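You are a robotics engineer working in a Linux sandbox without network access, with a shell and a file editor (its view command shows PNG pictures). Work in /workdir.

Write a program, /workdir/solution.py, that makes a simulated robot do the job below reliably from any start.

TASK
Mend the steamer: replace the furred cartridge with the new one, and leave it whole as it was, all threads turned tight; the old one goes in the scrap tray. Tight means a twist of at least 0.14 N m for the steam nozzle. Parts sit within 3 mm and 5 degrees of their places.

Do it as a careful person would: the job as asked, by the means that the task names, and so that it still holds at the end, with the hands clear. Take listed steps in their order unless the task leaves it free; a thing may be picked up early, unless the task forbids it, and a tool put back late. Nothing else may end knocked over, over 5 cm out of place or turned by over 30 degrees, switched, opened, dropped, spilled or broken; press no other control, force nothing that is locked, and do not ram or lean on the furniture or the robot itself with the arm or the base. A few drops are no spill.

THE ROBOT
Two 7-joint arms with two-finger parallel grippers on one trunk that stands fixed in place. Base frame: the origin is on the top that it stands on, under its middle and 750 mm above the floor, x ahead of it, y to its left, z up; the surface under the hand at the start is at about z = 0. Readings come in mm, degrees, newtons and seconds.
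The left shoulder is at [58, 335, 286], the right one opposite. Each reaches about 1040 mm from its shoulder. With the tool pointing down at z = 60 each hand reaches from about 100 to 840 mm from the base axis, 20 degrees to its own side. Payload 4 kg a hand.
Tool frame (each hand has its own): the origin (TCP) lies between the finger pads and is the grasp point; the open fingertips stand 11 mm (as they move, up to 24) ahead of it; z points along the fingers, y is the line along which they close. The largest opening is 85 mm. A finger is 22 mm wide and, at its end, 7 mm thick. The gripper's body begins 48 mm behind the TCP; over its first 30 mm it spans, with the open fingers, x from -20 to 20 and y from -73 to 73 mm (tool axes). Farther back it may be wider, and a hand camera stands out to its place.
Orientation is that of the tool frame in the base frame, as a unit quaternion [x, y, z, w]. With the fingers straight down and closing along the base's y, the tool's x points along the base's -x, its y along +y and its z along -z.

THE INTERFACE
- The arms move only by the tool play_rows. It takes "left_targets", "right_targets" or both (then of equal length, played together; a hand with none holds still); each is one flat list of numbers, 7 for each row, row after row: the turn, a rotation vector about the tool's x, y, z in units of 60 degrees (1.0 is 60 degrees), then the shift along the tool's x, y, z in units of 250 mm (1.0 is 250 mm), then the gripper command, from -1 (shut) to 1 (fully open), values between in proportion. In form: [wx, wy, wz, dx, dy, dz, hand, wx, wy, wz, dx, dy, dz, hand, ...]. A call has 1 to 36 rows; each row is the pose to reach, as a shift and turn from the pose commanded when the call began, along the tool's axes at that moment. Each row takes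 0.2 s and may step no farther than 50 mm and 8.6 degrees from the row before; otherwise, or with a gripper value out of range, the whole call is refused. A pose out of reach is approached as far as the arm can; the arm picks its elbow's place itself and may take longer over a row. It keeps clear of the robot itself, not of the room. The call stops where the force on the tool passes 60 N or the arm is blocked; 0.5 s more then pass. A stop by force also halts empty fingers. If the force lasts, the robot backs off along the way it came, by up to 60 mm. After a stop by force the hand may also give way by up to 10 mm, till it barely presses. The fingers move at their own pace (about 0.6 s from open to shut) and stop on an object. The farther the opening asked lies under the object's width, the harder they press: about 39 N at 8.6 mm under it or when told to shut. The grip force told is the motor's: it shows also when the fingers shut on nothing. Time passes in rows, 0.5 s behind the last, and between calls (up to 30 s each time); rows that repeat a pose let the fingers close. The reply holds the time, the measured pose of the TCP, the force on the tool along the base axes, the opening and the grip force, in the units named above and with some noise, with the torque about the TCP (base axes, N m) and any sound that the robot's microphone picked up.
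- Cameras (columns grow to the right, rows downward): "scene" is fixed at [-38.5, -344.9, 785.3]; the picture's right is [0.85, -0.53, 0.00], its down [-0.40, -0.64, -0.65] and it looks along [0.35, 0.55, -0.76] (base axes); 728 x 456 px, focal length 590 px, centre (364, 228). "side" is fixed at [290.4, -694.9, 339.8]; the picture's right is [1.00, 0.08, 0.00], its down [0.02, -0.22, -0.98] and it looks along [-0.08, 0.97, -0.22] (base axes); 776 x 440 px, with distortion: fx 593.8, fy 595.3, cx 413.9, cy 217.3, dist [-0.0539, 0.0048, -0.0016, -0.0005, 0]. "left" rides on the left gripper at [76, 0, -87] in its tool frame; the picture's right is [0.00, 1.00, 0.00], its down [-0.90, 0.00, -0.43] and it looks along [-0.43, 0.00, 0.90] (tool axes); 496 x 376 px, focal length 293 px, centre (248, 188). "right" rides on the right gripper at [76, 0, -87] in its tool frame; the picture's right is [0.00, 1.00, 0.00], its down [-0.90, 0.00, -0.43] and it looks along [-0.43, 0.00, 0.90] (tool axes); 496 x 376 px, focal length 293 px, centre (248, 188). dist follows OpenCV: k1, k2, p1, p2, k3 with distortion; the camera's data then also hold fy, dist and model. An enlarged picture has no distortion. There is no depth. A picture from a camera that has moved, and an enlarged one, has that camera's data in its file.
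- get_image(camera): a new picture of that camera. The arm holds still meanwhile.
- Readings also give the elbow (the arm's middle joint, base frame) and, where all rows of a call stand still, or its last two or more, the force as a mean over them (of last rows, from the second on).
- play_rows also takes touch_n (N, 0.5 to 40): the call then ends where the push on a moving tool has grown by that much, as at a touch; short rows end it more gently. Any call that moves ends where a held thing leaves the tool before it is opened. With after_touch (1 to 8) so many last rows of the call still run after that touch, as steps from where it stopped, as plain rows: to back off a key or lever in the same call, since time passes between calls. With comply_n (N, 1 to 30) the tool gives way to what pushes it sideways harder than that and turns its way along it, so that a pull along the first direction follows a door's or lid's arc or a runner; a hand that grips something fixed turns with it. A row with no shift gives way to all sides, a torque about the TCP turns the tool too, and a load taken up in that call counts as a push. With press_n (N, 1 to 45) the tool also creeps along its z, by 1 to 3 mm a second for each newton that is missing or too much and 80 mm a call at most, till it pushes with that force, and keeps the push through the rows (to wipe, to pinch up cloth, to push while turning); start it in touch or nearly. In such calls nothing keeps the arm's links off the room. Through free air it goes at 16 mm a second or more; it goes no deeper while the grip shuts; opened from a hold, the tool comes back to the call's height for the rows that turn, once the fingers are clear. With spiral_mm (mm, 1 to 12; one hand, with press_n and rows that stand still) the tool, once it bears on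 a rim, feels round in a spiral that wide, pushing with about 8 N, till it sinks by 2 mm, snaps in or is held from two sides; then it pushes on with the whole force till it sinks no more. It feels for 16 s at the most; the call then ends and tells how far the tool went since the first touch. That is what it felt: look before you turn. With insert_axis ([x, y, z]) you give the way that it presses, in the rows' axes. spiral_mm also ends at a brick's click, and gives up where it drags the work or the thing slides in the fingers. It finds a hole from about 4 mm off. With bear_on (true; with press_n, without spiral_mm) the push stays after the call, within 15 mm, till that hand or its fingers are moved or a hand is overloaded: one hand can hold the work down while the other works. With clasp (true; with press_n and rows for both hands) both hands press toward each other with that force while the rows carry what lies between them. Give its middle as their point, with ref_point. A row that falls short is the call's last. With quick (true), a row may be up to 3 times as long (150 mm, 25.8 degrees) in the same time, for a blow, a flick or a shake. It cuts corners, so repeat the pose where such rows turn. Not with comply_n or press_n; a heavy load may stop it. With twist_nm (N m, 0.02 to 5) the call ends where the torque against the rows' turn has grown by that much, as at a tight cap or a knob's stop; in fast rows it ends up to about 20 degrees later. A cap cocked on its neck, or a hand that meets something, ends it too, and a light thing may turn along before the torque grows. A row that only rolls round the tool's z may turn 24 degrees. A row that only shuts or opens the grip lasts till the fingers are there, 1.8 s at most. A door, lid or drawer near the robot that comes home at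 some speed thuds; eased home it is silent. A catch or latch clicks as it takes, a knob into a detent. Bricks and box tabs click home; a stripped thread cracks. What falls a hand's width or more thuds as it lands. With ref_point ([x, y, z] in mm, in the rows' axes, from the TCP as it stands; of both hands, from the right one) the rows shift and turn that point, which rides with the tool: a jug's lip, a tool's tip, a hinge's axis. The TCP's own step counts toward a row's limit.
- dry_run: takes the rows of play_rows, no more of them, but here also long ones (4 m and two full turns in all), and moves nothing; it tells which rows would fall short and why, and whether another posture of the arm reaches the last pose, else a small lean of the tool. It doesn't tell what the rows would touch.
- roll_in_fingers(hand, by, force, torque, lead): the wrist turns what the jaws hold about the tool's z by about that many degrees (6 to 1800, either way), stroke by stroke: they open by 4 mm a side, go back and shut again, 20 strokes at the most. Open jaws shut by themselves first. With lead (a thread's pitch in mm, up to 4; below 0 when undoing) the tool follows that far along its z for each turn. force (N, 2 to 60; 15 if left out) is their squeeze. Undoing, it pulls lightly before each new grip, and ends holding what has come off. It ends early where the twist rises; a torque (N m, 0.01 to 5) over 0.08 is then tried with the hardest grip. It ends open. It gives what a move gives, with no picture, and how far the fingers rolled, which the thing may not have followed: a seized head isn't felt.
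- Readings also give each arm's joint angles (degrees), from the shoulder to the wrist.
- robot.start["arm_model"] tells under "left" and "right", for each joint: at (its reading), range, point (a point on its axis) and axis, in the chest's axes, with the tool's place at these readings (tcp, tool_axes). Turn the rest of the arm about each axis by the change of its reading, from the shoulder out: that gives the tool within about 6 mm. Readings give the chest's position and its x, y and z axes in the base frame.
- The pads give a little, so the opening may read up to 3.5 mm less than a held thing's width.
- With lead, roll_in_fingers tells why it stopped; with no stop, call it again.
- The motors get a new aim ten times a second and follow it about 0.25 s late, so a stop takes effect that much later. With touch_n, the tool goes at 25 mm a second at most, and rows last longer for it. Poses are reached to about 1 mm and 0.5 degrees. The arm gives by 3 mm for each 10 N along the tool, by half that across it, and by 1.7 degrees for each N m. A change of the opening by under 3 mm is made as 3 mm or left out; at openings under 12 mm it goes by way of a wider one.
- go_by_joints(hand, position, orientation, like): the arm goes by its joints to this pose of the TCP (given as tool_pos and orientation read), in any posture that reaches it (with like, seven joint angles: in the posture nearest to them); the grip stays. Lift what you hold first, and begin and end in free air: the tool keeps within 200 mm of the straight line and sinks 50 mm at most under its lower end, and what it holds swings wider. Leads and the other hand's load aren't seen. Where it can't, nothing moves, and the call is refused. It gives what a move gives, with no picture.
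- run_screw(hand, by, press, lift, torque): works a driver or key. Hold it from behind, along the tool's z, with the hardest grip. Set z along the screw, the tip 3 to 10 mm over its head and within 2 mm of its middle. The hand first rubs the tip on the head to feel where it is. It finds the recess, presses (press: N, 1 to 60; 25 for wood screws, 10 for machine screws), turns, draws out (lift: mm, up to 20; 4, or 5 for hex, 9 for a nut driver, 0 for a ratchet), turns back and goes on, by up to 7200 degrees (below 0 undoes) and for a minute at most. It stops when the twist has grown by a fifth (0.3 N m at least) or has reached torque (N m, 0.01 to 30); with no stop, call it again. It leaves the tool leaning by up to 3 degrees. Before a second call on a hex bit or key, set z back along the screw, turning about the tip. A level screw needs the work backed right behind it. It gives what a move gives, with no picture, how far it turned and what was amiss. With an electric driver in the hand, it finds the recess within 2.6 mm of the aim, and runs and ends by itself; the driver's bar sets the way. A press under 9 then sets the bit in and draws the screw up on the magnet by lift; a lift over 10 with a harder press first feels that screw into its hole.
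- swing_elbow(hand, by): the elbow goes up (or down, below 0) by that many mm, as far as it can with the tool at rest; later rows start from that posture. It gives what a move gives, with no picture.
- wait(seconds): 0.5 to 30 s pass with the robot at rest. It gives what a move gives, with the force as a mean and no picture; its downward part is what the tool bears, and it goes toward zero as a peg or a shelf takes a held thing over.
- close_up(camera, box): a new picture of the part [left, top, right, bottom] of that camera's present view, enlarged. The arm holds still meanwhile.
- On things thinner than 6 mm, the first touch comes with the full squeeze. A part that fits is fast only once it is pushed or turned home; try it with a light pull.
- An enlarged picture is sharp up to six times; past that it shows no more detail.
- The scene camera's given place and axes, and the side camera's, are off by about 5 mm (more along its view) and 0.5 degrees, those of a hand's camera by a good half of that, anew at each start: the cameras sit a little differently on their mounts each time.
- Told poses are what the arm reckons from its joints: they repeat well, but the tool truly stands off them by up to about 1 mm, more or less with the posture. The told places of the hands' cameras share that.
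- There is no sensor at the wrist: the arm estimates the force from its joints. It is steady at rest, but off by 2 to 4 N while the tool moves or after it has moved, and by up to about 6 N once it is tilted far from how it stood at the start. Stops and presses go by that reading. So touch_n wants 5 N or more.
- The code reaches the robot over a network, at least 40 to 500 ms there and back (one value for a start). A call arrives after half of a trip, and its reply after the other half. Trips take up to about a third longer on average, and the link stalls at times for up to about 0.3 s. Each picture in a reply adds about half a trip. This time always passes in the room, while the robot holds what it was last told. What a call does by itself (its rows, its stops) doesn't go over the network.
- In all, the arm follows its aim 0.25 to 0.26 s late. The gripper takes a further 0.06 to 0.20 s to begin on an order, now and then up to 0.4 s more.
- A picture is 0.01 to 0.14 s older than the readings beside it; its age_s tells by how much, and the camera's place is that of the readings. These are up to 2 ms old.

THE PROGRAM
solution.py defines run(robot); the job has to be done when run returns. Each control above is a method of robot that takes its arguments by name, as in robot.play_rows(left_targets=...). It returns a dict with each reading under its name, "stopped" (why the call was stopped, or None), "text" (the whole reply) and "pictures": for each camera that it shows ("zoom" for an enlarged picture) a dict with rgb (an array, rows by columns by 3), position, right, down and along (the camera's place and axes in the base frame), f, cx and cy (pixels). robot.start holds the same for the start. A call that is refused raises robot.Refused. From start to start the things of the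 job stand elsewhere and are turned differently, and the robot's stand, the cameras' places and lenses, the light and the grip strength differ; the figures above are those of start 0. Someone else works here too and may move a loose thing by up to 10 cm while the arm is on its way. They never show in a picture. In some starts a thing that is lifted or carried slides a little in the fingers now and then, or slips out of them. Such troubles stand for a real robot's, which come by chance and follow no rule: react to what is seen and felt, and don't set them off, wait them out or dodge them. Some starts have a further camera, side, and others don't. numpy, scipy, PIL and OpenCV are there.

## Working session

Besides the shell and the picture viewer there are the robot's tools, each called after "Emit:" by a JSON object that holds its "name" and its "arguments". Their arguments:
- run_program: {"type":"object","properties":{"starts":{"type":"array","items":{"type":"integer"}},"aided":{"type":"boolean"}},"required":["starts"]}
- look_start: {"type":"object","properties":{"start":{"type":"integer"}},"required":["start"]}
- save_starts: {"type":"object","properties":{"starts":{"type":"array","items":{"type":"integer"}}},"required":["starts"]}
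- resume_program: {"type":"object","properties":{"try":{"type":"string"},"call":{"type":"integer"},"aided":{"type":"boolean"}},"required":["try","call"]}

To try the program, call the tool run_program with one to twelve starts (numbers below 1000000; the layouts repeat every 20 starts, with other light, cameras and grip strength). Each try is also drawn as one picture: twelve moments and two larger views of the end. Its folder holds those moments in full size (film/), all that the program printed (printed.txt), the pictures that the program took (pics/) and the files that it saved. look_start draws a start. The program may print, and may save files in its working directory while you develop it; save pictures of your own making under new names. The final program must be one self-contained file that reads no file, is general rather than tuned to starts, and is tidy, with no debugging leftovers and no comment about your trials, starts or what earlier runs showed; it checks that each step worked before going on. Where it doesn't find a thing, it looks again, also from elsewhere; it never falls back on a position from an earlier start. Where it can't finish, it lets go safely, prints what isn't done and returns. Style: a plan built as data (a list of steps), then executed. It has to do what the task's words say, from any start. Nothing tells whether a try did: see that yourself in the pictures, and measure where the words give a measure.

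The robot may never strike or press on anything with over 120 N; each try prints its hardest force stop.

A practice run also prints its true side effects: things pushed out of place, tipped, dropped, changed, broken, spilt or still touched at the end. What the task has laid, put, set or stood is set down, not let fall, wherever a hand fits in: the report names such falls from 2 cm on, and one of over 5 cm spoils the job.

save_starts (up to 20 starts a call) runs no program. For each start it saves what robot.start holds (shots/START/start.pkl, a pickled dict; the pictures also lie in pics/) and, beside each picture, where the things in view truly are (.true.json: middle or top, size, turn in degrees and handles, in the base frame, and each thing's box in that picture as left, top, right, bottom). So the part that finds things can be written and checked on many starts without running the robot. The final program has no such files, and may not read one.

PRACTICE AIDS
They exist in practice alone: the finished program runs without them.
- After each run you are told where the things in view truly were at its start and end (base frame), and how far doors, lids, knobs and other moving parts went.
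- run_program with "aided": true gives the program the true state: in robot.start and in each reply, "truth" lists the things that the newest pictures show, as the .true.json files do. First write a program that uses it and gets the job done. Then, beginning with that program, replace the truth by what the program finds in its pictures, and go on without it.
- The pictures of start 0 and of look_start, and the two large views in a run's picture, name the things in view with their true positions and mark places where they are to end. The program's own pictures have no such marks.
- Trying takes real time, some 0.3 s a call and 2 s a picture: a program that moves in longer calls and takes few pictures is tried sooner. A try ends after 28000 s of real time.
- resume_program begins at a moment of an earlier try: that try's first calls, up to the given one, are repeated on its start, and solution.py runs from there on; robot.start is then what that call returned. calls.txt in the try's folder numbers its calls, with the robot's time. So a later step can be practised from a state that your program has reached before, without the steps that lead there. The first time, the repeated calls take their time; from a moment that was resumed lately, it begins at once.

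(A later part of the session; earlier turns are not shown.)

```bash
cd /workdir/dev; cat p5_job.py
```

```text
# ---------------------------------------------------------------- the job

HOVER = 70.0
LOW_THINGS = 110.0  # the height that is allowed for whatever else stands among the parts
STROKE = 176.0
YAWS = range(-165, 181, 15)
SURE = 0.55         # quality of a fit, for a part where it is expected
FAINT = 0.38        # for one in the shade of the hand that is about to shut on it
CONVINCING = 0.68   # and for one anywhere else
NEAR_SEAT = 20.0    # of the nozzle's turn; from here on it is felt home
TIGHT = 0.14        # N m, the least twist that the nozzle has to bear
HARD_STOP = 0.7     # N m, the rise of the torque reading at which turning ends
DOUBT = 0.3         # cost of each mm by which a hand enters space that was not seen empty
REST = np.array([330.0, 620.0, 380.0])
MEETINGS = np.array([[380.0, 110.0, 215.0], [330.0, 100.0, 260.0]])
DOME_MEETINGS = np.array([[370.0, -50.0, 360.0], [400.0, 0.0, 400.0]])
LOOKOUTS = [(np.array([x, y, z], float), tool_axes(yaw, turn(yaw * UP) @ [0, pitch, 0]))
            for x, y, z, yaw, pitch in [(335, 20, 415, 0, 22), (300, 165, 350, 0, 20),
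                                        (340, -170, 380, -15, 20), (250, 100, 340, -180, 10),
                                        (280, -150, 340, -180, 10), (420, -380, 360, -90, 10)]]


class Choice(namedtuple("Choice", "cost arm position axes opening")):
    """A pose that a hand might take."""

    def like(self, other):
        return (self.arm is other.arm and np.linalg.norm(self.position - other.position) < 20
                and np.linalg.norm(turn_between(self.axes, other.axes)) < 20)


class Job:
    """What is known of the table, and the steps that work on it."""

    def __init__(self, robot):
        self.link = Link(robot)
        self.arm, self.idle = Arm(self.link, "right"), Arm(self.link, "left")
        self.poses = {}     # of the parts that are in no hand, as last seen
        self.mounted = [BASE, OLD, NOZZLE, DOME]
        self.tray = None
        self.table = TableMap()
        self.spoilt = []    # places where the hand or a part has met something unforeseen

    # ---- moving among the things

    def bodies(self, without=None):
        """Points on each of the things whose place is known."""
        bodies = [pose.place(part.surface) for part, pose in self.poses.items()
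                  if part is not without]
        if self.tray is not None:
            rim = np.linspace(self.tray, np.roll(self.tray, 1, axis=0), 30).reshape(-1, 3)
            bodies.append(np.vstack([rim - drop * UP for drop in (0, 10, 20)]))
        return bodies

    def obstacles(self, without=None):
        column = circles([(48, z) for z in range(0, 260, 12)], 32)
        columns = [at_height(arm.shoulder, 0) + column for arm in (self.arm, self.idle)]
        return np.vstack(self.bodies(without) + columns)

    def safe_height(self, *all_axes):
        tops = [pose.place(part.surface)[:, 2].max() for part, pose in self.poses.items()]
        hang = max(self.arm.hang(axes) for axes in (*all_axes, tool_axes(0)))
        return max([LOW_THINGS, *tops]) + 14 + hang

    def rise(self, *all_axes):
        arm = self.arm
        height = self.safe_height(arm.axes, *all_axes)
        if arm.position[2] < height - 4:
            arm.move(at_height(arm.position, height), step=15)

    def travel(self, position, axes):
        """Goes up, across over everything, and down to a pose."""
        arm = self.arm
        height = self.safe_height(arm.axes, axes)
        if apart(position, arm.position) > 8 or np.linalg.norm(turn_between(arm.axes, axes)) > 8:
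            self.rise(axes)
            arm.move(at_height(position, max(height, position[2])), axes, step=25)
        elif position[2] < arm.position[2]:
            arm.move(at_height(position, max(position[2], min(height, arm.position[2]))), axes)
        else:
            arm.move(position, axes)
        if apart(position, arm.position) > 12 or (
                arm.position[2] > position[2] + 0.5 and not arm.feel(position)):
            self.spoilt.append((position, axes))
            raise Trouble(f"something is in the way of the {arm.name} arm")

    def rate(self, arm, options, opening, without=None):
        """Those (cost, position, axes) options that leave a hand room, at their full cost."""
        points = self.obstacles(without)
        for cost, position, axes in options:
            roll = abs(wrapped(yaw_and_lean(axes)[0] - arm.easy_yaw(position)))
            room = clearance(position, axes, opening, points)
            tried = sum(np.linalg.norm(np.cross(position - place, way[:, 2])) < 15
                        and angle_between(axes[:, 1], way[:, 1]) < 25 for place, way in self.spoilt)
            if roll < 150 and room > 1:
                cost += 0.1 * max(roll - 100, 0) + 15 * tried - min(room, 14)
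                yield Choice(cost, arm, position, axes, opening)

    def choose(self, choices, purpose):
        """The cheapest choice that its arm can reach, which then is the arm at work."""
        failed = []
        for choice in sorted(choices, key=lambda entry: entry.cost):
            if len(failed) < 90 and not any(choice.like(other) for other in failed):
                if choice.arm is not self.arm:
                    self.change_arms()
                height = self.safe_height(self.arm.axes, choice.axes)
                if self.arm.reaches(choice.position, choice.axes, height, HOVER):
                    return choice
                failed.append(choice)
        raise Trouble(f"there is no way to {purpose}")

    def rest(self, arm):
        """Takes an arm out to its side, above all things, and there brings its elbow up."""
        position = REST * [1, arm.side, 1]
        axes = tool_axes(arm.easy_yaw(position))
        if arm.position[2] < 320:
            arm.move(at_height(arm.position, 330))
        if np.linalg.norm(arm.position - position) > 5:
            arm.move(position, axes)
        like = [-arm.side * bearing_of(position - arm.shoulder), 10, 0, 85, 0, 85, 0]
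        for _ in range(4):
            if np.abs(arm.read("joint angles") - like).max() > 50:
                with contextlib.suppress(Trouble):
                    arm.go_by_joints(position, axes, like)

    def change_arms(self):
        self.rest(self.arm)
        self.arm, self.idle = self.idle, self.arm

    def suit_arm_to(self, place):
        """Changes arms if the other one reaches a place with more ease."""
        if self.idle.strain(place) < self.arm.strain(place):
            if self.arm.held:
                self.set_aside(self.arm.held)
            self.change_arms()

    # ---- seeing

    def look(self, points=None, margin=15.0):
        view = self.arm.look(points, margin)
        if self.arm.held:
            view.block(self.arm.held_pose().place(self.arm.held.surface * 1.03))
        return view

    def note(self, part, pose):
        """Keeps a part's pose; a part of the steamer tells where all of it is."""
        if part in self.mounted:
            for other in self.mounted:
                z = self.poses[other].foot[2] if other in self.poses else other.seat_z
                self.poses[other] = Pose(at_height(pose.foot, z))
        elif (part in CARTRIDGES and pose.tilt < 25 and pose.foot[2] < NECK_Z - 6
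              and apart(pose.at(part.length), self.poses[BASE].foot) < 9):
            self.mounted.append(part)
            self.poses[part] = Pose(at_height(self.poses[BASE].foot, pose.foot[2]))
        else:
            self.poses[part] = pose

    def levels(self, part):
        if part in self.mounted:
            return [self.poses[part].foot[2] if part in self.poses else part.seat_z]
        return [0.0, PLATE_Z, part.seat_z]

    def sight(self, part, guess=None, sure=SURE):
        """Measures a part near a guess, by a close look. Returns whether it is there."""
        expected, guess = guess is None, guess or self.poses[part]
        loose = part not in self.mounted
        view = self.look(guess.place(NECK.points if part is BASE else part.surface))
        if part is BASE and len(self.mounted) > 1:
            view.block(guess.place(circles([(18.5, NECK_Z), (18.5, 98)])))
        freedom = ANY_WAY if loose else ON_LEVEL if self.arm.calibrated else UPRIGHT
        pose, quality = fit(view, part.shapes, guess, freedom)
        if quality < 0.8:
            pose, quality = best([(pose, quality), spot(view, part, self.levels(part), freedom)])
        expected &= apart(pose.at(part.middle), guess.at(part.middle)) < 12
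        if (quality < (sure if expected else CONVINCING)
                or not -12 < pose.place(part.surface)[:, 2].min() < 140):
            return False
        way_up = UP if part is OLD and abs(pose.axis[2]) > 0.5 else guess.axis
        if part in CARTRIDGES and pose.axis @ way_up < 0:
            pose = pose.flipped(part.length)
        if part is NEW:
            pose = stripes_down(view, pose)
        if pose.tilt < 9 and part is not DOME:
            pose = Pose(pose.at(0.85 * part.length) - 0.85 * part.length * UP)
        elif pose.tilt > 171:
            pose = Pose(pose.foot, -UP)
        self.note(part, pose)
        return True

    def search(self, found_in, what):
        """Looks from here and then from each lookout, till found_in likes a view."""
        arm = self.arm
        self.rise()
        if found_in(self.look()):
            return
        for position, axes in LOOKOUTS:
            if arm.side > 0:
                mirror = np.diag([1.0, -1.0, 1.0])
                position, axes = mirror @ position, mirror @ axes @ mirror
            arm.move(position, axes)
            if found_in(self.look()):
                return
        raise Trouble(f"the {what} is nowhere to be seen")

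    def part_in(self, view, part):
        """Takes a close look at each place where the view may show the part."""
        tried = []
        for guess in guesses(view, part, self.levels(part), part not in self.mounted):
            pixel = view.project(guess.at(part.middle))
            if len(tried) < 4 and all(np.linalg.norm(pixel - other) > 15 for other in tried):
                tried.append(pixel)
                if self.sight(part, guess):
                    return True
        return False

    def find(self, part):
        def shows_part(view):
            self.tray_in(view)      # what has moved the part may have moved the tray too
            return self.part_in(view, part)

        self.search(shows_part, part.name)

    def known(self, part):
        """The pose of a part, which is searched for if there is none."""
        if part not in self.poses:
            self.find(part)
        return self.poses[part]

    def tray_in(self, view):
        rim = spot_tray(view)
        self.tray = self.tray if rim is None else rim
        return rim is not None

    def turning(self, angle):
        """The cost of turning the hand; the dome is to face the way that it did."""
        return abs(angle) / (1 if self.arm.held is DOME else 15)

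    def viewpoints(self, place):
        """The (cost, position, axes) from which the camera sees a place past what is held."""
        arm, height = self.arm, max(self.safe_height(), 165)
        yaw = arm.yaw if arm.held is DOME else arm.easy_yaw(place)
        asides = {None: [(0, 0), (0, 90), (0, -90)], DOME: [(0, 165), (0, -165)]}
        for off, aside in itertools.product(YAWS, asides.get(arm.held, [(45, 0)])):
            axes = tool_axes(yaw + off)
            position = at_height(place - axes[:, :2] @ aside, height)
            cost = self.turning(off) + abs(aside[1]) / 30 + apart(position, arm.position) / 200
            yield cost, position, axes

    def visit(self, part):
        """Measures a part from close by."""
        for _ in range(3):
            before = self.known(part).at(part.middle)
            choice = self.choose(self.rate(self.arm, self.viewpoints(before), self.arm.opening),
                                 f"get near the {part.name}")
            self.travel(choice.position, choice.axes)
            if not self.sight(part):
                self.find(part)
            elif apart(before, self.poses[part].at(part.middle)) < 15:
                return
        raise Trouble(f"the {part.name} does not stay where it was seen")

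    def measure_steamer(self):
        """Visits the part by which the steamer is best seen as it now is."""
        self.visit(next((part for part in (DOME, NOZZLE) if part in self.mounted), BASE))

    def calibrate(self, hand):
        """Finds how the camera sits on a hand, by views of the dome's knob from several sides."""
        if self.arm.name != hand:
            self.change_arms()
        self.measure_steamer()
        arm, pose, sightings = self.arm, self.poses[DOME], []
        low = pose.at(DOME.length)[2] + 18
        yaw = arm.easy_yaw(pose.foot)
        for roll, aside, up in [(-88, 0, HOVER), (-88, 0, 0), (88, 0, 0), (88, 40, HOVER)]:
            axes = tool_axes(yaw + roll)
            arm.move(at_height(pose.foot - aside * axes[:, 0], low + up), axes)
            view = arm.look(pose.place(KNOB.points))
            seen, quality = fit(view, [KNOB], pose, UPRIGHT, reaches=(9, 5, 2.5, 1.2, 1))
            if quality < SURE:
                raise Trouble("the dome's knob is no longer in view")
            sightings.append((view, seen.at(KNOB.middle)))
        mount, middle, miss = camera_mount(sightings, pose.at(KNOB.middle)[2])
        if miss > 1.0:
            raise Trouble("the views of the steamer do not agree")
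        arm.mount, arm.calibrated = mount, True
        self.note(DOME, Pose(middle))

    # ---- taking hold

    def top_grasps(self, part, pose, yaw):
        """The ways to take a part by its top, best at a yaw."""
        slants = (0,) if part in self.mounted else (0, 18, -18, 33, -33)
        for off, slant in itertools.product(YAWS, slants):
            axes = tool_axes(yaw + off, swing(UP, pose.axis)) @ turn([0, slant, 0])
            cost = (abs(off) / 60 + abs(slant) / (8 if pose.tilt > 12 else 2)
                    + angle_between(axes[:, 2], -UP) / 10)
            yield cost, pose.at(part.grip_at - 12) - (12 + abs(slant) / 9) * axes[:, 2], axes

    @staticmethod
    def side_grasps(part, pose):
        """The ways to take a part that does not stand across it, near its foot."""
        across = unit(-UP + pose.axis[2] * pose.axis + 1e-3 * level(0))
        rounds, leans = range(-30, 31, 15), (0, 15, 30)
        if pose.tilt > 130:
            rounds, leans = range(0, 360, 20), (30, 45, 60)
        heights = (10,) if part is NOZZLE else (20, 14)
        for about, lean, sign, height, depth in itertools.product(
                rounds, leans, (1, -1), heights, (12, 9)):
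            straight = turn(about * pose.axis) @ across
            closing = unit(np.cross(straight, pose.axis))
            fingers = turn(lean * closing) @ straight
            cost = (angle_between(fingers, -UP) / 8 + (sign < 0)
                    + (heights[0] - height + 12 - depth) / 3)
< truncated lines 314-487 >
...er.position - (70 + part.radius / 2) * giver.axes[:, 2], step=15)
        self.rest(giver)

    @staticmethod
    def end_on(part, pose):
        """The grasp from the top on a part that the other hand holds near its foot."""
        closing = unit(np.cross(pose.axis, UP))
        return pose.at(max(part.grip_at, part.length - 3)), finger_axes(-pose.axis, closing)

    # ---- setting down

    def carrying(self, place, yaw):
        """The tool's pose with the held part standing on a place, or lying if held across."""
        arm, axes = self.arm, tool_axes(yaw)
        if arm.holds_across():
            lowest = (arm.hold.place(arm.held.surface) @ axes[2]).min()
            return place - at_height(axes @ arm.hold.at(arm.held.length / 2), lowest), axes
        axes = turn(swing(axes @ arm.hold.axis, UP)) @ axes
        return place - axes @ arm.hold.foot, axes

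    def lower_onto(self, place, yaw, above):
        """Lowers the held part toward a place. Returns how far short of it the part stops."""
        position, axes = self.carrying(place, yaw)
        self.travel(position + above * UP, axes)
        self.arm.feel(position - 8 * UP, step=2)
        return self.arm.measured()[0][2] - position[2]

    def release(self):
        """Opens the fingers and lifts them clear."""
        arm, part = self.arm, self.arm.held
        self.poses[part] = arm.held_pose()
        arm.let_go()
        arm.move(arm.position - HOVER * arm.axes[:, 2], step=15)

    def set_down(self, places):
        """Sets the held part down on that one of the (cost, place) pairs which suits best."""
        arm, part = self.arm, self.arm.held
        arm.measure_hold()
        options = [(cost + self.turning(off), *self.carrying(place, arm.yaw + off))
                   for cost, place in places for off in YAWS]
        opening = opening_for(arm.read("grip_width"))
        _, _, position, axes, _ = self.choose(self.rate(arm, self.wary(options, opening), opening),
                                              f"set down the {part.name}")
        place = at_height(arm.hold.moved(position, axes).at(part.length / 2), places[0][1][2])
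        self.travel(at_height(position, self.safe_height(axes)), axes)
        arm.measure_hold()
        if self.lower_onto(place, arm.yaw, above=20) > 8:
            self.spoilt.append((position, axes))
            raise Trouble(f"the {part.name} met something above its place")
        self.release()

    def bare_places(self, part, margin=0.0):
        """(cost, place) pairs on the bare table, near the steamer and out of the way."""
        places = np.array([(x, y, 0.0) for x in range(170, 480, 10) for y in range(-420, 430, 10)])
        reach = np.linalg.norm((places - self.arm.shoulder)[:, :2], axis=1)
        places = places[(reach > 265) & (reach < 620)]
        known = cKDTree(self.obstacles()[:, :2]).query(places[:, :2])[0]
        for other, pose in self.poses.items():
            keep_off = other.radius + (90 if other in CARTRIDGES else 0)
            distance = np.linalg.norm((places - pose.foot)[:, :2], axis=1)
            known = np.minimum(known, distance - keep_off)
        for place, _ in self.spoilt:
            known = np.minimum(known, np.linalg.norm((places - place)[:, :2], axis=1) + 10)
        for tolerance in TableMap.TOLERANCES:
            room = np.minimum(self.table.room(places, tolerance) + 8, known) - part.radius - margin
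            cost = np.linalg.norm(places - self.poses[BASE].foot, axis=1) - 2 * np.minimum(room, 45)
            order = [index for index in np.argsort(cost) if room[index] > 18]
            if order:
                return [((cost[index] - cost.min()) / 20, places[index]) for index in order[:40:8]]
        return []

    # ---- the steps

    def survey(self):
        views = []
        for position, axes in LOOKOUTS[:3]:
            self.arm.move(position, axes)
            views.append(self.look())
            if NEW not in self.poses:
                self.part_in(views[-1], NEW)
            if self.tray is None:
                self.tray_in(views[-1])
        self.known(NEW)
        if self.tray is None:
            self.search(self.tray_in, "scrap tray")
        for view in views:
            self.table.add(view, self.bodies())

    def set_aside(self, part):
        self.pick_up(part)
        self.set_down(self.bare_places(part))
        if not self.sight(part) or self.poses[part].tilt > 8:
            raise Trouble(f"the {part.name} does not stand where it was put")

    def wind(self, part, angle, **options):
        """Turns the gripped nozzle on its thread. Returns False if a twist ended that."""
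        arm, before = self.arm, self.arm.axes
        free = arm.roll(angle, THREAD_LEAD * angle * UP, **options)
        rise = THREAD_LEAD * (angle if free else -turn_between(before, arm.axes)[2])
        self.poses[part] = Pose(self.poses[part].at(rise))
        return free

    def grip_anew(self, part, angle, first_place):
        """Opens after a stroke, rolls back, and shuts over the axis that the hand went round."""
        arm = self.arm
        middle = (first_place + arm.measured()[0]) / 2
        arm.let_go()
        arm.roll(angle, at_height(middle - arm.position, 0))
        arm.shut_on(part)

    def unscrew(self, part):
        self.grasp(part, roll=-STROKE / 2)
        arm = self.arm
        for stroke in range(12):
            first_place = arm.measured()[0]
            self.wind(part, STROKE, step=15 if stroke else 8)
            if self.poses[part].foot[2] > NOZZLE_LOOSE_Z:
                self.poses[part] = Pose(at_height(self.poses[part].foot, NOZZLE_LOOSE_Z))
                hold, start = self.poses[part].seen_from(*arm.measured()), arm.position
                if arm.move(start + 10 * UP, step=1, touch_n=TOUCH):
                    self.take(part)
                    arm.hold = hold
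                    return
                arm.move(start)
            self.grip_anew(part, -STROKE, first_place)
        raise Trouble(f"the {part.name} does not come off")

    def scrap(self, part):
        self.suit_arm_to(self.tray.mean(0))
        self.pick_up(part)
        arm = self.arm
        for _ in range(3):
            before = self.tray.mean(0)
            axes = tool_axes(arm.easy_yaw(before))
            self.travel(at_height(before - 50 * axes[:, 0], self.safe_height(axes)), axes)
            self.search(self.tray_in, "scrap tray")
            if apart(before, self.tray.mean(0)) < 20:
                break
        middle = at_height(self.tray.mean(0), TRAY_FLOOR_Z)
        self.set_down([(0, middle), *((3, middle + 15 * level(way)) for way in range(0, 360, 60))])
        if not self.lies_in_tray(part):
            raise Trouble(f"the {part.name} is not in the tray")

    def lies_in_tray(self, part):
        self.visit(part)
        self.search(self.tray_in, "scrap tray")
        middle = self.poses[part].at(part.middle)
        rim = self.tray[:, :2].astype(np.float32)
        return cv2.pointPolygonTest(rim, middle[:2].tolist(), True) > 10 and middle[2] < 55

    def inspect_tray(self, part):
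        self.suit_arm_to(self.tray.mean(0))
        if self.arm.held or not self.lies_in_tray(part):
            self.scrap(part)

    def over_steamer(self, part, z):
        """Brings the part, held truly, to the steamer. Returns where its foot goes, and the yaw."""
        for _ in range(3):
            self.pick_up(part)
            if self.arm.holds_truly():
                self.measure_steamer()
                self.arm.measure_hold()
            if self.arm.holds_truly():
                return at_height(self.poses[BASE].foot, z), self.arm.yaw
            self.set_aside(part)
        raise Trouble(f"the {part.name} sits askew in the fingers")

    def insert(self, part):
        if part is not self.arm.held:
            self.known(part)
        if part not in self.mounted:
            foot, yaw = self.over_steamer(part, part.seat_z)
            arm, depth = self.arm, NECK_Z - part.seat_z
            if self.lower_onto(foot, yaw, above=depth + 10) > depth - 6:
                arm.bear(30, spiral_mm=4)
            if arm.held_pose().foot[2] > NECK_Z - 6:
                raise Trouble(f"the {part.name} does not go into the neck")
            arm.bear(30)
            self.release()
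            self.mounted.append(part)
            self.poses[part] = Pose(foot)
        for force in (35, 45):
            self.measure_steamer()
            proud = self.press(part, force)
            if proud < -5:
                self.mounted.remove(part)
                del self.poses[part]
                raise Trouble(f"the {part.name} is not in the neck")
            if proud < 2:
                return
        raise Trouble(f"the {part.name} does not go home")

    def press(self, part, force):
        """Pushes on a part with the shut fingers. Returns how far over its seat it then is."""
        arm, reach = self.arm, part.length + fingertips(0)
        top = at_height(self.poses[part].foot, part.seat_z + reach)
        self.travel(top + 45 * UP, tool_axes(arm.yaw))
        arm.grip(0.0)
        if not arm.feel(top - 12 * UP, step=2):
            arm.bear(force)
        proud = arm.position[2] - top[2]
        arm.move(top + 45 * UP, step=10)
        arm.grip(opening_for(part.width))
        arm.reckon(anew=True)
        return proud

    def put_on(self, part, z, above):
        """Sets a part on the steamer, lets it settle, and sees that it sits in the middle."""
        foot, yaw = self.over_steamer(part, z)
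        short = self.lower_onto(foot, yaw, above)
        if short > 7:
            raise Trouble(f"the {part.name} does not go down on the steamer")
        if part is DOME:
            self.arm.bear(25)
        self.release()
        view = self.look(Pose(foot).place(part.surface))
        pose, quality = fit(view, part.shapes, Pose(foot), ON_LEVEL)
        if quality < SURE or apart(pose.foot, foot) > 2.5:
            raise Trouble(f"the {part.name} sits askew")
        self.mounted.append(part)
        self.poses[part] = Pose(foot)

    def screw_on(self, part):
        if part not in self.mounted:
            self.put_on(part, NOZZLE_LOOSE_Z, above=40)
        self.grasp(part, roll=STROKE / 2)
        arm, tight = self.arm, self.run_down(part)
        arm.let_go()
        arm.move(arm.position + HOVER * UP, step=15)
        seat = Pose(at_height(self.poses[part].foot, part.seat_z))
        view = self.look(seat.place(part.surface))
        pose, quality = best(fit(view, part.shapes, Pose(seat.at(up)), UPRIGHT) for up in (0, 6))
        proud = pose.foot[2] - part.seat_z if quality > SURE else 0
        self.poses[part] = Pose(seat.at(proud if proud > 4 else 0))
        if proud > 4:
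            self.unscrew(part)
            raise Trouble(f"the {part.name} has not gone down its thread")
        if not tight:
            raise Trouble(f"the {part.name} is not tight")

    def turn_left(self, part):
        """The angle that the nozzle has yet to turn to its seat, by count."""
        return (self.poses[part].foot[2] - part.seat_z) / THREAD_LEAD

    def run_down(self, part):
        """Screws the gripped nozzle down, stroke by stroke. Returns whether it got tight."""
        free = True
        while self.turn_left(part) > -150:
            first_place, before = self.arm.measured()[0], self.turn_left(part)
            if free and before > NEAR_SEAT + 5:
                free = self.wind(part, -min(STROKE, before - NEAR_SEAT), step=8, twist_nm=0.5)
            elif self.tighten(part) > TIGHT * (3 if before > -45 else 2):
                return True
            else:
                free = True
            self.grip_anew(part, before - self.turn_left(part), first_place)
        return False

    def tighten(self, part):
        """Turns on degree by degree and lets go. Returns the twist that the nozzle then bore.

        The torque reading drifts while the arm moves, so the twist is its fall as the hand opens.
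        """
        arm, slack = self.arm, self.arm.twist()
        for _ in range(15):
            if arm.twist() < slack + HARD_STOP:
                self.wind(part, -1.0, step=0.5)
        wound = arm.twist()
        arm.let_go()
        return wound - arm.twist()

    def press_on(self, part):
        if part not in self.mounted:
            self.link.sounds.clear()
            self.put_on(part, part.seat_z, above=15)
        for force in (25, 35, 45, None):
            if any("snap" in sound or "click" in sound for sound in self.link.sounds):
                return
            if force:
                self.press(part, force)
        raise Trouble(f"the {part.name} does not snap home")

    def withdraw(self):
        self.rest(self.arm)
        self.rest(self.idle)

    # ---- when a step goes wrong

    def recover(self):
        """Draws the hands back from whatever they touch; what is held stays held."""
        for arm in (self.idle, self.arm):
            if not arm.held and arm.opening < 50:
                arm.grip(max(opening_for(arm.read("grip_width")), 56))
            if arm.position[2] < 300:
                arm.move(arm.position - 50 * arm.axes[:, 2], step=10)
            if arm is self.idle:
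                self.rest(arm)

    def give_up(self):
        """Sets down what is held and takes the hands away."""
        if self.arm.held:
            self.set_down(self.bare_places(self.arm.held))
        self.rest(self.arm)


Step = namedtuple("Step", "name action arguments", defaults=[()])

PLAN = [
    Step("take the arms out to the sides", Job.withdraw),
    Step("true up the left camera", Job.calibrate, ["left"]),
    Step("true up the right camera", Job.calibrate, ["right"]),
    Step("look over the table", Job.survey),
    Step("set the dome aside", Job.set_aside, [DOME]),
    Step("unscrew the nozzle", Job.unscrew, [NOZZLE]),
    Step("set the nozzle aside", Job.set_aside, [NOZZLE]),
    Step("put the old cartridge in the scrap tray", Job.scrap, [OLD]),
    Step("push the new cartridge home", Job.insert, [NEW]),
    Step("screw the nozzle on tight", Job.screw_on, [NOZZLE]),
    Step("press the dome on", Job.press_on, [DOME]),
    Step("see that the old cartridge is still in the tray", Job.inspect_tray, [OLD]),
    Step("take the hands away", Job.withdraw),
]
ATTEMPTS = 10


def attempt(name, action, *arguments):
    try:
        action(*arguments)
    except Exception as trouble:
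        print(f"{name}: {trouble}")
        return False
    return True


def run(robot):
    job = Job(robot)
    for number, step in enumerate(PLAN):
        for _ in range(ATTEMPTS):
            if attempt(step.name, step.action, job, *step.arguments):
                break
            attempt("draw back", job.recover)
        else:
            attempt("let go", job.give_up)
            print("Not done:", "; ".join(left.name for left in PLAN[number:]))
            return
    print("The steamer is mended.")
```

```bash
cd /workdir/dev; sed -n 310,492p p5_job.py
```

```text
            closing = unit(np.cross(straight, pose.axis))
            fingers = turn(lean * closing) @ straight
            cost = (angle_between(fingers, -UP) / 8 + (sign < 0)
                    + (heights[0] - height + 12 - depth) / 3)
            yield cost, pose.at(height) - depth * fingers, finger_axes(fingers, sign * closing)

    @staticmethod
    def end_grasps(part, pose):
        """The ways to take a lying part by its two ends, only to lay it down elsewhere."""
        if abs(pose.tilt - 90) < 25:
            for sign, about in itertools.product((1, -1), range(-48, 49, 12)):
                fingers = turn(about * pose.axis) @ unit(-UP + pose.axis[2] * pose.axis)
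                position = pose.at(part.length / 2) - (6 + abs(about) / 16) * fingers
                yield 12 + abs(about) / 12, position, finger_axes(fingers, sign * pose.axis)

    @staticmethod
    def rim_grasps(part, pose, side):
        """The ways to pinch the dome's wall at the rim, with the camera looking into the bowl."""
        for about, lean in itertools.product(range(0, 360, 10), (10, 20, 30)):
            wall = axes_round(pose.axis) @ turn(about * UP) @ turn([15, 0, 0])
            axes = finger_axes(wall[:, 2], side * wall[:, 1]) @ turn([0, lean, 0])
            position = pose.foot + (part.radius - DOME_WALL / 2) * wall[:, 1] - 14 * axes[:, 2]
            yield angle_between(axes[:, 2], -UP) / 8, position, axes

    def bowl_up(self, part):
        return part is DOME and self.poses[part].tilt > 90

    def wary(self, options, opening):
        """The options, each dearer for how far the hand goes where something may stand."""
        hand = hand_corners(opening)
        for cost, position, axes in options:
            points = position + hand @ axes.T
            doubt = self.table.doubt(points[points[:, 2] < LOW_THINGS + 15]).max(initial=0)
            touches = sum(apart(position, place) < 80 for place, _ in self.spoilt)
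            yield cost + DOUBT * (1 + touches) * doubt, position, axes

    def grasps(self, arm, part, roll):
        """All choices by which an arm might take a part."""
        pose, opening = self.poses[part], opening_for(part.width)
        if self.bowl_up(part):
            narrow = opening_for(DOME_WALL)
            kinds = [(self.wary(self.rim_grasps(part, pose, arm.side), narrow), narrow)]
        elif pose.tilt < 35 or part is DOME:
            kinds = [(self.top_grasps(part, pose, arm.easy_yaw(pose.foot) + roll), opening)]
        else:
            wide = opening_for(part.length)
            kinds = [(self.wary(self.side_grasps(part, pose), opening), opening),
                     (self.wary(self.end_grasps(part, pose), wide), wide)]
        extra = 10 * (arm is self.idle) + arm.strain(pose.foot) / 20
        return [choice._replace(cost=choice.cost + extra)
                for options, width in kinds for choice in self.rate(arm, options, width, part)]

    def line_up(self, part, roll):
        """Brings an open hand to hover over a part. Returns the pose in which to shut it."""
        for slack in range(9, 19, 2):
            self.suit_arm_to(self.known(part).foot)
            if apart(self.arm.position, self.poses[part].foot) > 120 and not self.bowl_up(part):
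                self.visit(self.seen_by(part))
            before = self.poses[part]
            choices = self.grasps(self.arm, part, roll) + self.grasps(self.idle, part, roll)
            try:
                _, arm, position, axes, arm.opening = self.choose(choices, f"take the {part.name}")
            except Trouble:
                if part not in self.mounted:
                    del self.poses[part]
                raise
            self.travel(position - HOVER * axes[:, 2], axes)
            if not self.sight(self.seen_by(part)):
                self.find(self.seen_by(part))
                continue
            after = self.poses[part]
            if after.near(before, part.middle, 9, slack):
                rotation = turn(swing(before.axis, after.axis))
                return after.foot + rotation @ (position - before.foot), rotation @ axes
        raise Trouble(f"the {part.name} does not stay where it was seen")

    def seen_by(self, part):
        """A cartridge in the steamer is found by the neck round it."""
        return BASE if part in self.mounted and part in CARTRIDGES else part

    def grasp(self, part, roll=0.0):
        """Shuts a hand on a part where it is."""
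        position, axes = self.line_up(part, roll)
        arm, before = self.arm, self.poses[part]
        arm.move(position - HOVER * axes[:, 2], axes)
        self.spoilt.append((position, axes))    # till the grasp has worked
        if not arm.feel(position):
            raise Trouble(f"the fingers met something on their way to the {part.name}")
        if not self.sight(self.seen_by(part), sure=FAINT):
            raise Trouble(f"the {part.name} is not between the fingers")
        after = self.poses[part]
        shift = at_height(after.at(part.grip_at) - before.at(part.grip_at), 0)
        if np.linalg.norm(shift) > 12 or angle_between(after.axis, before.axis) > 30:
            raise Trouble(f"the {part.name} has been moved")
        if part in self.mounted:
            arm.move(position + shift, axes)
        if self.bowl_up(part):
            arm.shut_on(part, DOME_WALL, over=5)
        elif abs(axes[:, 1] @ before.axis) > 0.8:
            arm.shut_on(part, part.length, over=3)
        else:
            arm.shut_on(part)
        self.spoilt.pop()

    def take(self, part):
        """From here on the grasped part rides with the hand."""
        arm = self.arm
        arm.held, arm.hold = part, self.poses.pop(part).seen_from(*arm.measured())
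        if part in self.mounted:
            self.mounted.remove(part)

    def lift(self, part):
        """Draws a grasped part out of its place, and puts it back if more comes along."""
        arm, pose, mounted = self.arm, self.poses[part], list(self.mounted)
        start, away = arm.position, unit(UP + pose.axis) if pose.tilt < 45 else UP
        self.take(part)
        if arm.holds_by_ends():
            away = -arm.axes[:, 2]
        arm.move(start + 16 * away, step=2)
        arm.move(start + 60 * away, step=4)
        if arm.read("contact_force")[2] < -15:
            arm.feel(start, step=2)
            self.release()
            self.mounted, self.poses[part] = mounted, pose
            raise Trouble(f"the {part.name} is stuck")
        self.rise()

    def pick_up(self, part):
        """Leaves a part in the hand at work, held by its top and clear of all else."""
        if self.arm.held is not part:
            self.grasp(part)
            self.lift(part)
        if self.arm.holds_by_ends():
            self.set_down(self.bare_places(part, margin=35))
            self.grasp(part)
            self.lift(part)
        if self.arm.holds_by_ends():
            raise Trouble(f"the {part.name} can only be had by its ends")
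        if self.arm.holds_across():
            self.hand_over(part)

    def offers(self):
        """Poses in which the hand at work might offer the other one the top of what it holds."""
        hold, side, dome = self.arm.hold, self.idle.side, self.arm.held is DOME
        slope = np.radians(angle_between(hold.axis, -UP) / 2)
        for meeting, bearing in itertools.product(DOME_MEETINGS if dome else MEETINGS,
                                                  (90, 120, 60, 145)):
            across, up = np.sin(slope) * level(side * bearing), np.cos(slope) * UP
            if dome:    # it has to hang under the pinch, or else it swings round in it
                pairs = [across + 0.15 * UP, -UP], [hold.axis, unit(hold.foot)]
            else:
                pairs = [across + up, across - up], [hold.axis, UP]
            yield meeting * [1, side, 1], Rotation.align_vectors(*pairs)[0].as_matrix()

    def hand_over(self, part):
        """The other hand takes a part, held across or by its rim, by its top."""
        giver, taker = self.arm, self.idle
        giver.measure_hold()
        for position, axes in self.offers():
            taken = self.end_on(part, giver.hold.moved(position, axes))
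            if giver.reaches(position, axes, 0, 0) and taker.reaches(*taken, 0, HOVER):
                break
        else:
            raise Trouble("the hands cannot meet")
        self.travel(position, axes)
        position, axes = self.end_on(part, giver.held_pose())
        taker.opening = opening_for(part.width)
        taker.move(position - HOVER * axes[:, 2], axes)
        giver.measure_hold(taker if part is DOME else None)
        position, axes = self.end_on(part, giver.held_pose())
        taker.move(position - 45 * axes[:, 2], axes)
        if not taker.feel(position):
            raise Trouble("the hands met too soon")
        taker.shut_on(part)
        taker.held, taker.hold = part, giver.held_pose().seen_from(*taker.measured())
        giver.let_go()
        self.arm, self.idle = taker, giver
        giver.move(giver.position - (70 + part.radius / 2) * giver.axes[:, 2], step=15)
        self.rest(giver)

    @staticmethod
    def end_on(part, pose):
        """The grasp from the top on a part that the other hand holds near its foot."""
```

```bash
cd /workdir/dev; cat p4_arm.py; cat devtail.py
```

```text
# ---------------------------------------------------------------- the arms

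FULL_OPENING = 85.0
PLAY = 11.0                     # between an open finger and the part that it is to take
TOUCH = 10.0
EASY_REACH = (270.0, 700.0)     # from the shoulder, as seen from above
HAND_BODY = np.array([[[-20, -73, -100], [20, 73, -48]],      # links
                      [[-46, -46, -320], [46, 46, -95]],      # wrist
                      [[40, -25, -120], [107, 25, -76]],      # camera
                      [[-62, -20, -120], [-38, 20, -78]],     # box opposite the camera
                      [[40, -30, -200], [85, 30, -160]]], float)


class Trouble(Exception):
    """Something is not as it should be; the step begins afresh."""


def fingertips(opening):
    """How far the fingertips stand ahead of the grasp point."""
    return np.interp(opening, [0, 34, 54, FULL_OPENING], [24, 22.7, 19.6, 11])


def opening_for(width):
    return min(width + 2 * PLAY, FULL_OPENING)


def finger_boxes(opening, stroke=0.0):
    """The fingers and their way inward as boxes in the tool frame, each given by two corners."""
    half, tip = opening / 2, fingertips(opening)
    finger = np.array([[[-11, half - stroke, tip - 16], [11, half + 8, tip]],
                       [[-12, half, tip - 46], [12, half + 14, tip - 16]],
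                       [[-20, half, tip - 75], [20, half + 33, tip - 46]]])
    return np.concatenate([finger, np.sort(finger * [1, -1, 1], axis=1)])


def hand_boxes(opening):
    return np.concatenate([finger_boxes(opening, stroke=PLAY), HAND_BODY])


def hand_corners(opening):
    return np.vstack([corners(box) for box in hand_boxes(opening)])


def clearance(position, axes, opening, points):
    """How near a hand in this pose comes to the points or the table."""
    boxes = hand_boxes(opening)
    local = (points[np.linalg.norm(points - position, axis=1) < 330] - position) @ axes
    gaps = np.maximum(np.maximum(boxes[:, :1] - local, local - boxes[:, 1:]), 0)
    lowest = position[2] + (boxes * axes[2]).min(1).sum(1).min()
    return min(np.linalg.norm(gaps, axis=-1).min(initial=100.0), 2 * (lowest - 4))


class Link:
    """The robot, its latest readings and the sounds that it has heard."""

    def __init__(self, robot):
        self.robot, self.reading, self.sounds = robot, robot.start, []

    def call(self, control, **arguments):
        try:
            reply = getattr(self.robot, control)(**arguments)
        except self.robot.Refused as refusal:
            raise Trouble(f"{control} was refused: {refusal}") from refusal
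        if "left_tool_pos" in reply:
            self.reading = reply
        self.sounds += re.findall(r"heard: (.*)", reply["text"])
        return reply


class Arm:
    """One arm: the pose it was last told, its camera and what it holds."""

    def __init__(self, link, name):
        self.link, self.name, self.side = link, name, 1 if name == "left" else -1
        joints = np.array(link.robot.start["arm_model"][name]["point"])
        self.shoulder = joints[1] + link.reading["chest position"]
        self.position, self.axes = self.measured()
        self.readings = 1   # how many readings the told pose is reckoned from
        self.opening = FULL_OPENING
        self.held, self.hold, self.gripped = None, None, 0.0
        self.mount, self.calibrated = np.zeros(6), False
        self.plain = View(link.robot.start["pictures"][name], self.mount)
        self.camera_at = self.axes.T @ (self.plain.position - self.position)
        self.camera_axes = self.axes.T @ self.plain.axes

    def read(self, name):
        return np.array(self.link.reading[f"{self.name}_{name}"], float)

    def measured(self):
        return self.read("tool_pos"), Rotation.from_quat(self.read("orientation")).as_matrix()

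    @property
    def yaw(self):
        return yaw_and_lean(self.axes)[0]

    def easy_yaw(self, position):
        """The yaw at which the last joint is in the middle of its range."""
        return bearing_of(position - self.shoulder) + 180

    def strain(self, position):
        """How far a place lies outside the ring in which the arm works with ease."""
        reach = apart(position, self.shoulder)
        return abs(reach - np.clip(reach, *EASY_REACH))

    def hang(self, axes):
        """How far the fingers, or what they hold, reach below the grasp point."""
        points = [hand_corners(0), hand_corners(FULL_OPENING)]
        if self.held:
            points.append(self.hold.place(self.held.surface))
        return -(np.vstack(points) @ axes[2]).min()

    def way(self, start, end, shares):
        """Points on the line between two places, which bows out where it passes the shoulder."""
        points = start + np.outer(shares, end - start)
        outward = (points - self.shoulder) * [1, 1, 0]
        reach = np.linalg.norm(outward, axis=1, keepdims=True)
        least = min(reach[0, 0], reach[-1, 0], 340) - 3
        return points + outward * np.maximum(least / reach - 1, 0)

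    def path(self, start, position, axes, step, turn_step):
        """Poses from a start to a pose, turning the way that the last joint has room for."""
        (yaw, lean), (end_yaw, end_lean) = yaw_and_lean(start[1]), yaw_and_lean(axes)
        change = wrapped(end_yaw - yaw)
        roll = change - self.side * self.read("joint angles")[6] - wrapped(
            self.easy_yaw(position) - self.easy_yaw(self.position))
        if abs(roll) > 180 and abs(change) > 0.1:
            change -= 360 * np.sign(roll)
        legs = np.diff(self.way(start[0], position, np.linspace(0, 1, 41)), axis=0)
        count = int(1 + max(len(legs) * np.linalg.norm(legs, axis=1).max() / step,
                            (abs(change) + np.linalg.norm(end_lean - lean)) / turn_step) - 1e-6)
        shares = np.linspace(0, 1, max(count, 1) + 1)
        return [(point, tool_axes(yaw + share * change, lean + share * (end_lean - lean)))
                for share, point in zip(shares, self.way(start[0], position, shares))][1:]

    def rows(self, poses):
        rows, last = [], np.zeros(3)
        for position, axes in poses:
            vector = turn_between(self.axes, axes)
            if vector @ last < 0 and np.linalg.norm(last) > 90:
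                vector -= 360 * unit(vector)
            shift = self.axes.T @ (position - self.position)
            rows += [*vector / 60, *shift / 250, 2 * self.opening / FULL_OPENING - 1]
            last = vector
        return {f"{self.name}_targets": [float(value) for value in rows]}

    def reaches(self, position, axes, height, back):
        """Whether the arm can go across at a height and come to a pose along the tool's axis."""
        hover = position - back * axes[:, 2]
        start = (at_height(self.position, max(self.position[2], height)), self.axes)
        across = self.path(start, at_height(hover, max(hover[2], height)), axes, 80, 30)
        rows = self.rows([start, *across, (hover, axes), (position, axes)])
        return "fall short" not in self.link.call("dry_run", **rows)["text"]

    def play(self, poses, **options):
        """Plays the poses as rows. Returns False if a touch or a twist ended them early."""
        size = 36 if np.linalg.norm(turn_between(self.axes, poses[0][1])) < 4.5 else 21
        for first in range(0, len(poses), size):
            chunk = poses[first:first + size]
            reply = self.link.call("play_rows", **self.rows(chunk), **options)
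            self.position, self.axes = chunk[-1]
            short = "out of reach" in reply["text"]
            if reply["stopped"] or short or "press_n" in options:
                self.reckon(anew=True)
            elif (len(chunk) > 2 and (self.opening or self.held)
                  and np.linalg.norm(self.read("contact_force")) < 8):
                self.reckon(anew=np.linalg.norm(self.measured()[0] - self.position) > 3)
            if self.held and self.read("grip_width") < max(self.gripped - 10, 2):
                part, self.held = self.held, None
                raise Trouble(f"the {part.name} has slipped out of the fingers")
            if reply["stopped"] and not options:
                raise Trouble(f"the {self.name} arm was stopped: {reply['stopped']}")
            if reply["stopped"] or short:
                return False
        return True

    def reckon(self, anew):
        """Keeps the told pose a running mean of the readings, which wander round it."""
        position, axes = self.measured()
        self.readings = 1 if anew else min(self.readings + 1, 6)
        self.position = self.position + (position - self.position) / self.readings
        self.axes = self.axes @ turn(turn_between(self.axes, axes) / self.readings)

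    def move(self, position, axes=None, step=30.0, **options):
        axes = self.axes if axes is None else axes
        poses = self.path((self.position, self.axes), position, axes, step, 8.0)
        return self.play(poses, **options)

    def go_by_joints(self, position, axes, like):
        self.link.call("go_by_joints", hand=self.name, like=like, position=position.tolist(),
                       orientation=Rotation.from_matrix(axes).as_quat().tolist())
        self.reckon(anew=True)

    def feel(self, position, step=5.0):
        """Goes straight to a place unless it meets something. Returns whether it got there.

        The force reading drifts, so a touch counts only if it comes again at once.
        """
        while not self.move(position, step=step, touch_n=TOUCH):
            touched = self.position
            probe = touched + unit(position - touched) * min(7, np.linalg.norm(position - touched))
            if not self.move(probe, step=1.0, touch_n=TOUCH):
                return False
        return True

    def bear(self, force, **options):
        """Pushes along the tool's axis with a force, till the tool sinks no more."""
        for _ in range(8):
            before = self.position
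            self.play([(self.position, self.axes)] * 10, press_n=force, **options)
            if options or (self.position - before) @ self.axes[:, 2] < 0.5:
                return

    def roll(self, angle, shift, step=22.0, **options):
        """Turns the tool about its own axis, anticlockwise as seen from behind it."""
        shares = np.linspace(0, 1, int(np.ceil(abs(angle) / step)) + 1)[1:]
        return self.play([(self.position + share * shift, self.axes @ turn(-share * angle * UP))
                          for share in shares], **options)

    def twist(self):
        """The torque against a clockwise turn, as seen from above."""
        return self.read("wrist_torque")[2]

    def grip(self, opening):
        self.opening = opening
        self.play([(self.position, self.axes)])

    def shut_on(self, part, width=None, over=1.8):
        self.grip(0.0)
        self.gripped = self.read("grip_width")
        if not -5 < self.gripped - (width or part.width) < over:
            raise Trouble(f"the fingers shut to {self.gripped:.0f} mm, not on the {part.name}")

    def let_go(self):
        self.held = None
        self.grip(opening_for(self.read("grip_width")))

    def look(self, points=None, margin=15.0):
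        """A picture from the hand's camera, enlarged round the points if there are any."""
        if points is None:
            picture = self.link.call("get_image", camera=self.name)["pictures"][self.name]
        else:
            box = self.box_round(points, margin)
            picture = self.link.call("close_up", camera=self.name, box=box)["pictures"]["zoom"]
        view = View(picture, self.mount)
        position, axes = self.measured()
        for box in finger_boxes(self.read("grip_width")):
            view.block(position + corners(box + [[-1], [1]]) @ axes.T)
        return view

    def box_round(self, points, margin):
        position, axes = self.measured()
        plain = self.plain
        plain.position, plain.axes = position + axes @ self.camera_at, axes @ self.camera_axes
        pixels = np.clip(plain.project(points), 0, plain.size)
        span = np.ptp(pixels, axis=0) + 2 * margin * plain.scale(points.mean(0))
        size = plain.size * np.clip((span / plain.size).max(), 1 / 6, 1)
        corner = np.clip((pixels.min(0) + pixels.max(0) - size) / 2, 0, plain.size - size)
        return [int(value) for value in (*corner, *(corner + size))]

    def held_pose(self):
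        return self.hold.moved(*self.measured())

    def holds_by_ends(self):
        return abs(self.hold.axis[1]) > 0.8

    def holds_across(self):
        return angle_between(self.hold.axis, -UP) > 45

    def holds_truly(self):
        """Whether the held part lies along the tool's axis."""
        at_pads = self.hold.at(self.held.grip_at - 12)
        return angle_between(self.hold.axis, -UP) < 12 and abs(at_pads[0]) < 4

    def measure_hold(self, other_arm=None):
        """Sees how the held part sits in the fingers, since it may have slid."""
        part, pose = self.held, self.held_pose()
        view = (other_arm or self).look(pose.place(part.surface))
        found, quality = fit(view, part.shapes, pose, leeway((0.1, 1, 5), (0.2,) * 3, self.axes))
        for slide, slant in itertools.product((0, 8, 16), (0, 8, -8, 18, -18)):
            if quality < 0.85:
                rotation = turn(slant * self.axes[:, 1])
                start = pose.moved(self.position - rotation @ self.position, rotation)
                start.foot += slide * self.axes[:, 2]
                other = fit(view, part.shapes, start, leeway((5, 1, 5), (1, 6, 1), self.axes))
                if other[1] > quality + 0.1:
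                    found, quality = other
        if quality > 0.4:
            self.hold = found.seen_from(*self.measured())



# ======== development wrapper
import pickle as _pk, traceback as _tb, sys as _sys
np.set_printoptions(precision=2, suppress=True, linewidth=220)
_truth = {}
def LOG(*a):
    with open("log.txt", "a") as f: f.write(" ".join(map(str, a)) + "\n")
_rec = []
_call = Link.call
def _where():
    names = []
    f = _sys._getframe(2)
    while f and f.f_code.co_name not in ("attempt", "run"):
        names.append(f.f_code.co_name); f = f.f_back
    return ">".join(n for n in names[::-1] if n not in ("play", "_play", "<lambda>", "act", "move", "look") and not n.startswith("_"))
def _logged(self, control, **kw):
    r = _call(self, control, **kw)
    _rec.append((control, kw, r, _where()))
    for t in r.get("truth") or []:
        if "centre" in t and "size" in t: _truth[t["name"]] = t
    if control == "dry_run": LOG(f"  dry {_where()} {r['text'][:150]}")
    elif control in ("get_image", "close_up"): LOG(f"#{self.robot._n} pic {_where()}")
    elif control != "play_rows": LOG(f"#{self.robot._n} {control} {r['text'][:600]}")
    return r
Link.call = _logged
_play0 = Arm.play
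def _play(self, poses, **o):
    try: return _play0(self, poses, **o)
    finally:
        r = self.link.reading; p, R = self.measured(); yaw, lean = yaw_and_lean(R)
        extra = [x[:200] for x in r["text"].split("\n") if not x.startswith(("left_", "right_", "chest", "time_s", "left joints", "right joints"))]
        LOG(f"#{self.link.robot._n} {_rec[-1][3]} {self.name[0]} t={r['time_s']} p={p} e={p - poses[-1][0]} y={yaw:.0f} l={lean[:2]} F={self.read('contact_force')} Tz={self.read('wrist_torque')[2]} w={self.read('grip_width')} q7={self.read('joint angles')[6]:.0f} {o or ''} {extra or ''}")
Arm.play = _play
_TN = {DOME: "steam dome", NOZZLE: "steam nozzle", OLD: "furred cartridge", NEW: "new cartridge", BASE: "cap steamer"}
def _tr(part):
    t = _truth.get(_TN[part])
    return f"TRUE c={t['centre']} tilt={t['tilt']} yaw={t['yaw']}" if t else ""
_fit0 = fit
_q = []
def fit(*a, **k):
    r = _fit0(*a, **k); _q.append(round(r[1], 2)); return r
_sight0 = Job.sight
def _sight(self, part, guess=None, **k):
    _q.clear(); ok = _sight0(self, part, guess, **k); p = self.poses.get(part)
    LOG("   SIGHT", part.name, ok, len(_q), _q[0], max(_q), *([p.at(part.length / 2), f"tilt={p.tilt:.1f}"] if ok else []), _tr(part)); return ok
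Job.sight = _sight
_mh0 = Arm.measure_hold
def _mh(self, *a):
    _q.clear(); b = self.hold; r = _mh0(self, *a); p = self.held_pose()
    LOG("   HOLD", self.held.name, len(_q), max(_q), b.foot, b.axis, "->", self.hold.foot, self.hold.axis, p.at(self.held.length / 2), f"tilt={p.tilt:.1f}", _tr(self.held)); return r
Arm.measure_hold = _mh
_cm0 = camera_mount
def camera_mount(s, h):
    r = _cm0(s, h); LOG("   MOUNT", *r, _q[-4:], _tr(BASE)); return r
_sp0 = Job.press
def _sp(self, part, force):
    r = _sp0(self, part, force); LOG("   PROUD", r, _tr(part)); return r
Job.press = _sp
_ti0 = Job.tighten
def _ti(self, part):
    r = _ti0(self, part); LOG("   TWIST", round(r, 2), round(self.turn_left(part)), _tr(part)); return r
Job.tighten = _ti
_ch0 = Job.choose
def _ch(self, choices, purpose):
    c = _ch0(self, choices, purpose); LOG("   CHOICE", purpose, c.arm.name, round(c.cost, 1), c.position, "opening", c.opening, "tilt", round(angle_between(c.axes[:, 2], -UP))); return c
Job.choose = _ch
_att0 = attempt
def attempt(name, action, *a):
    LOG("=====", name)
    def act(*a):
        try: action(*a)
        except Trouble as t: LOG("!!!!! TROUBLE", t); raise
        except Exception: LOG("!!!!! TROUBLE CRASH", _tb.format_exc()[-1500:]); raise
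    return _att0(name, act, *a)
_run0 = run
def run(robot):
    try: _run0(robot)
    except Exception: print(_tb.format_exc()[-700:]); LOG(_tb.format_exc())
    finally: _pk.dump((robot.start, _rec), open("rec.pkl", "wb"))
```

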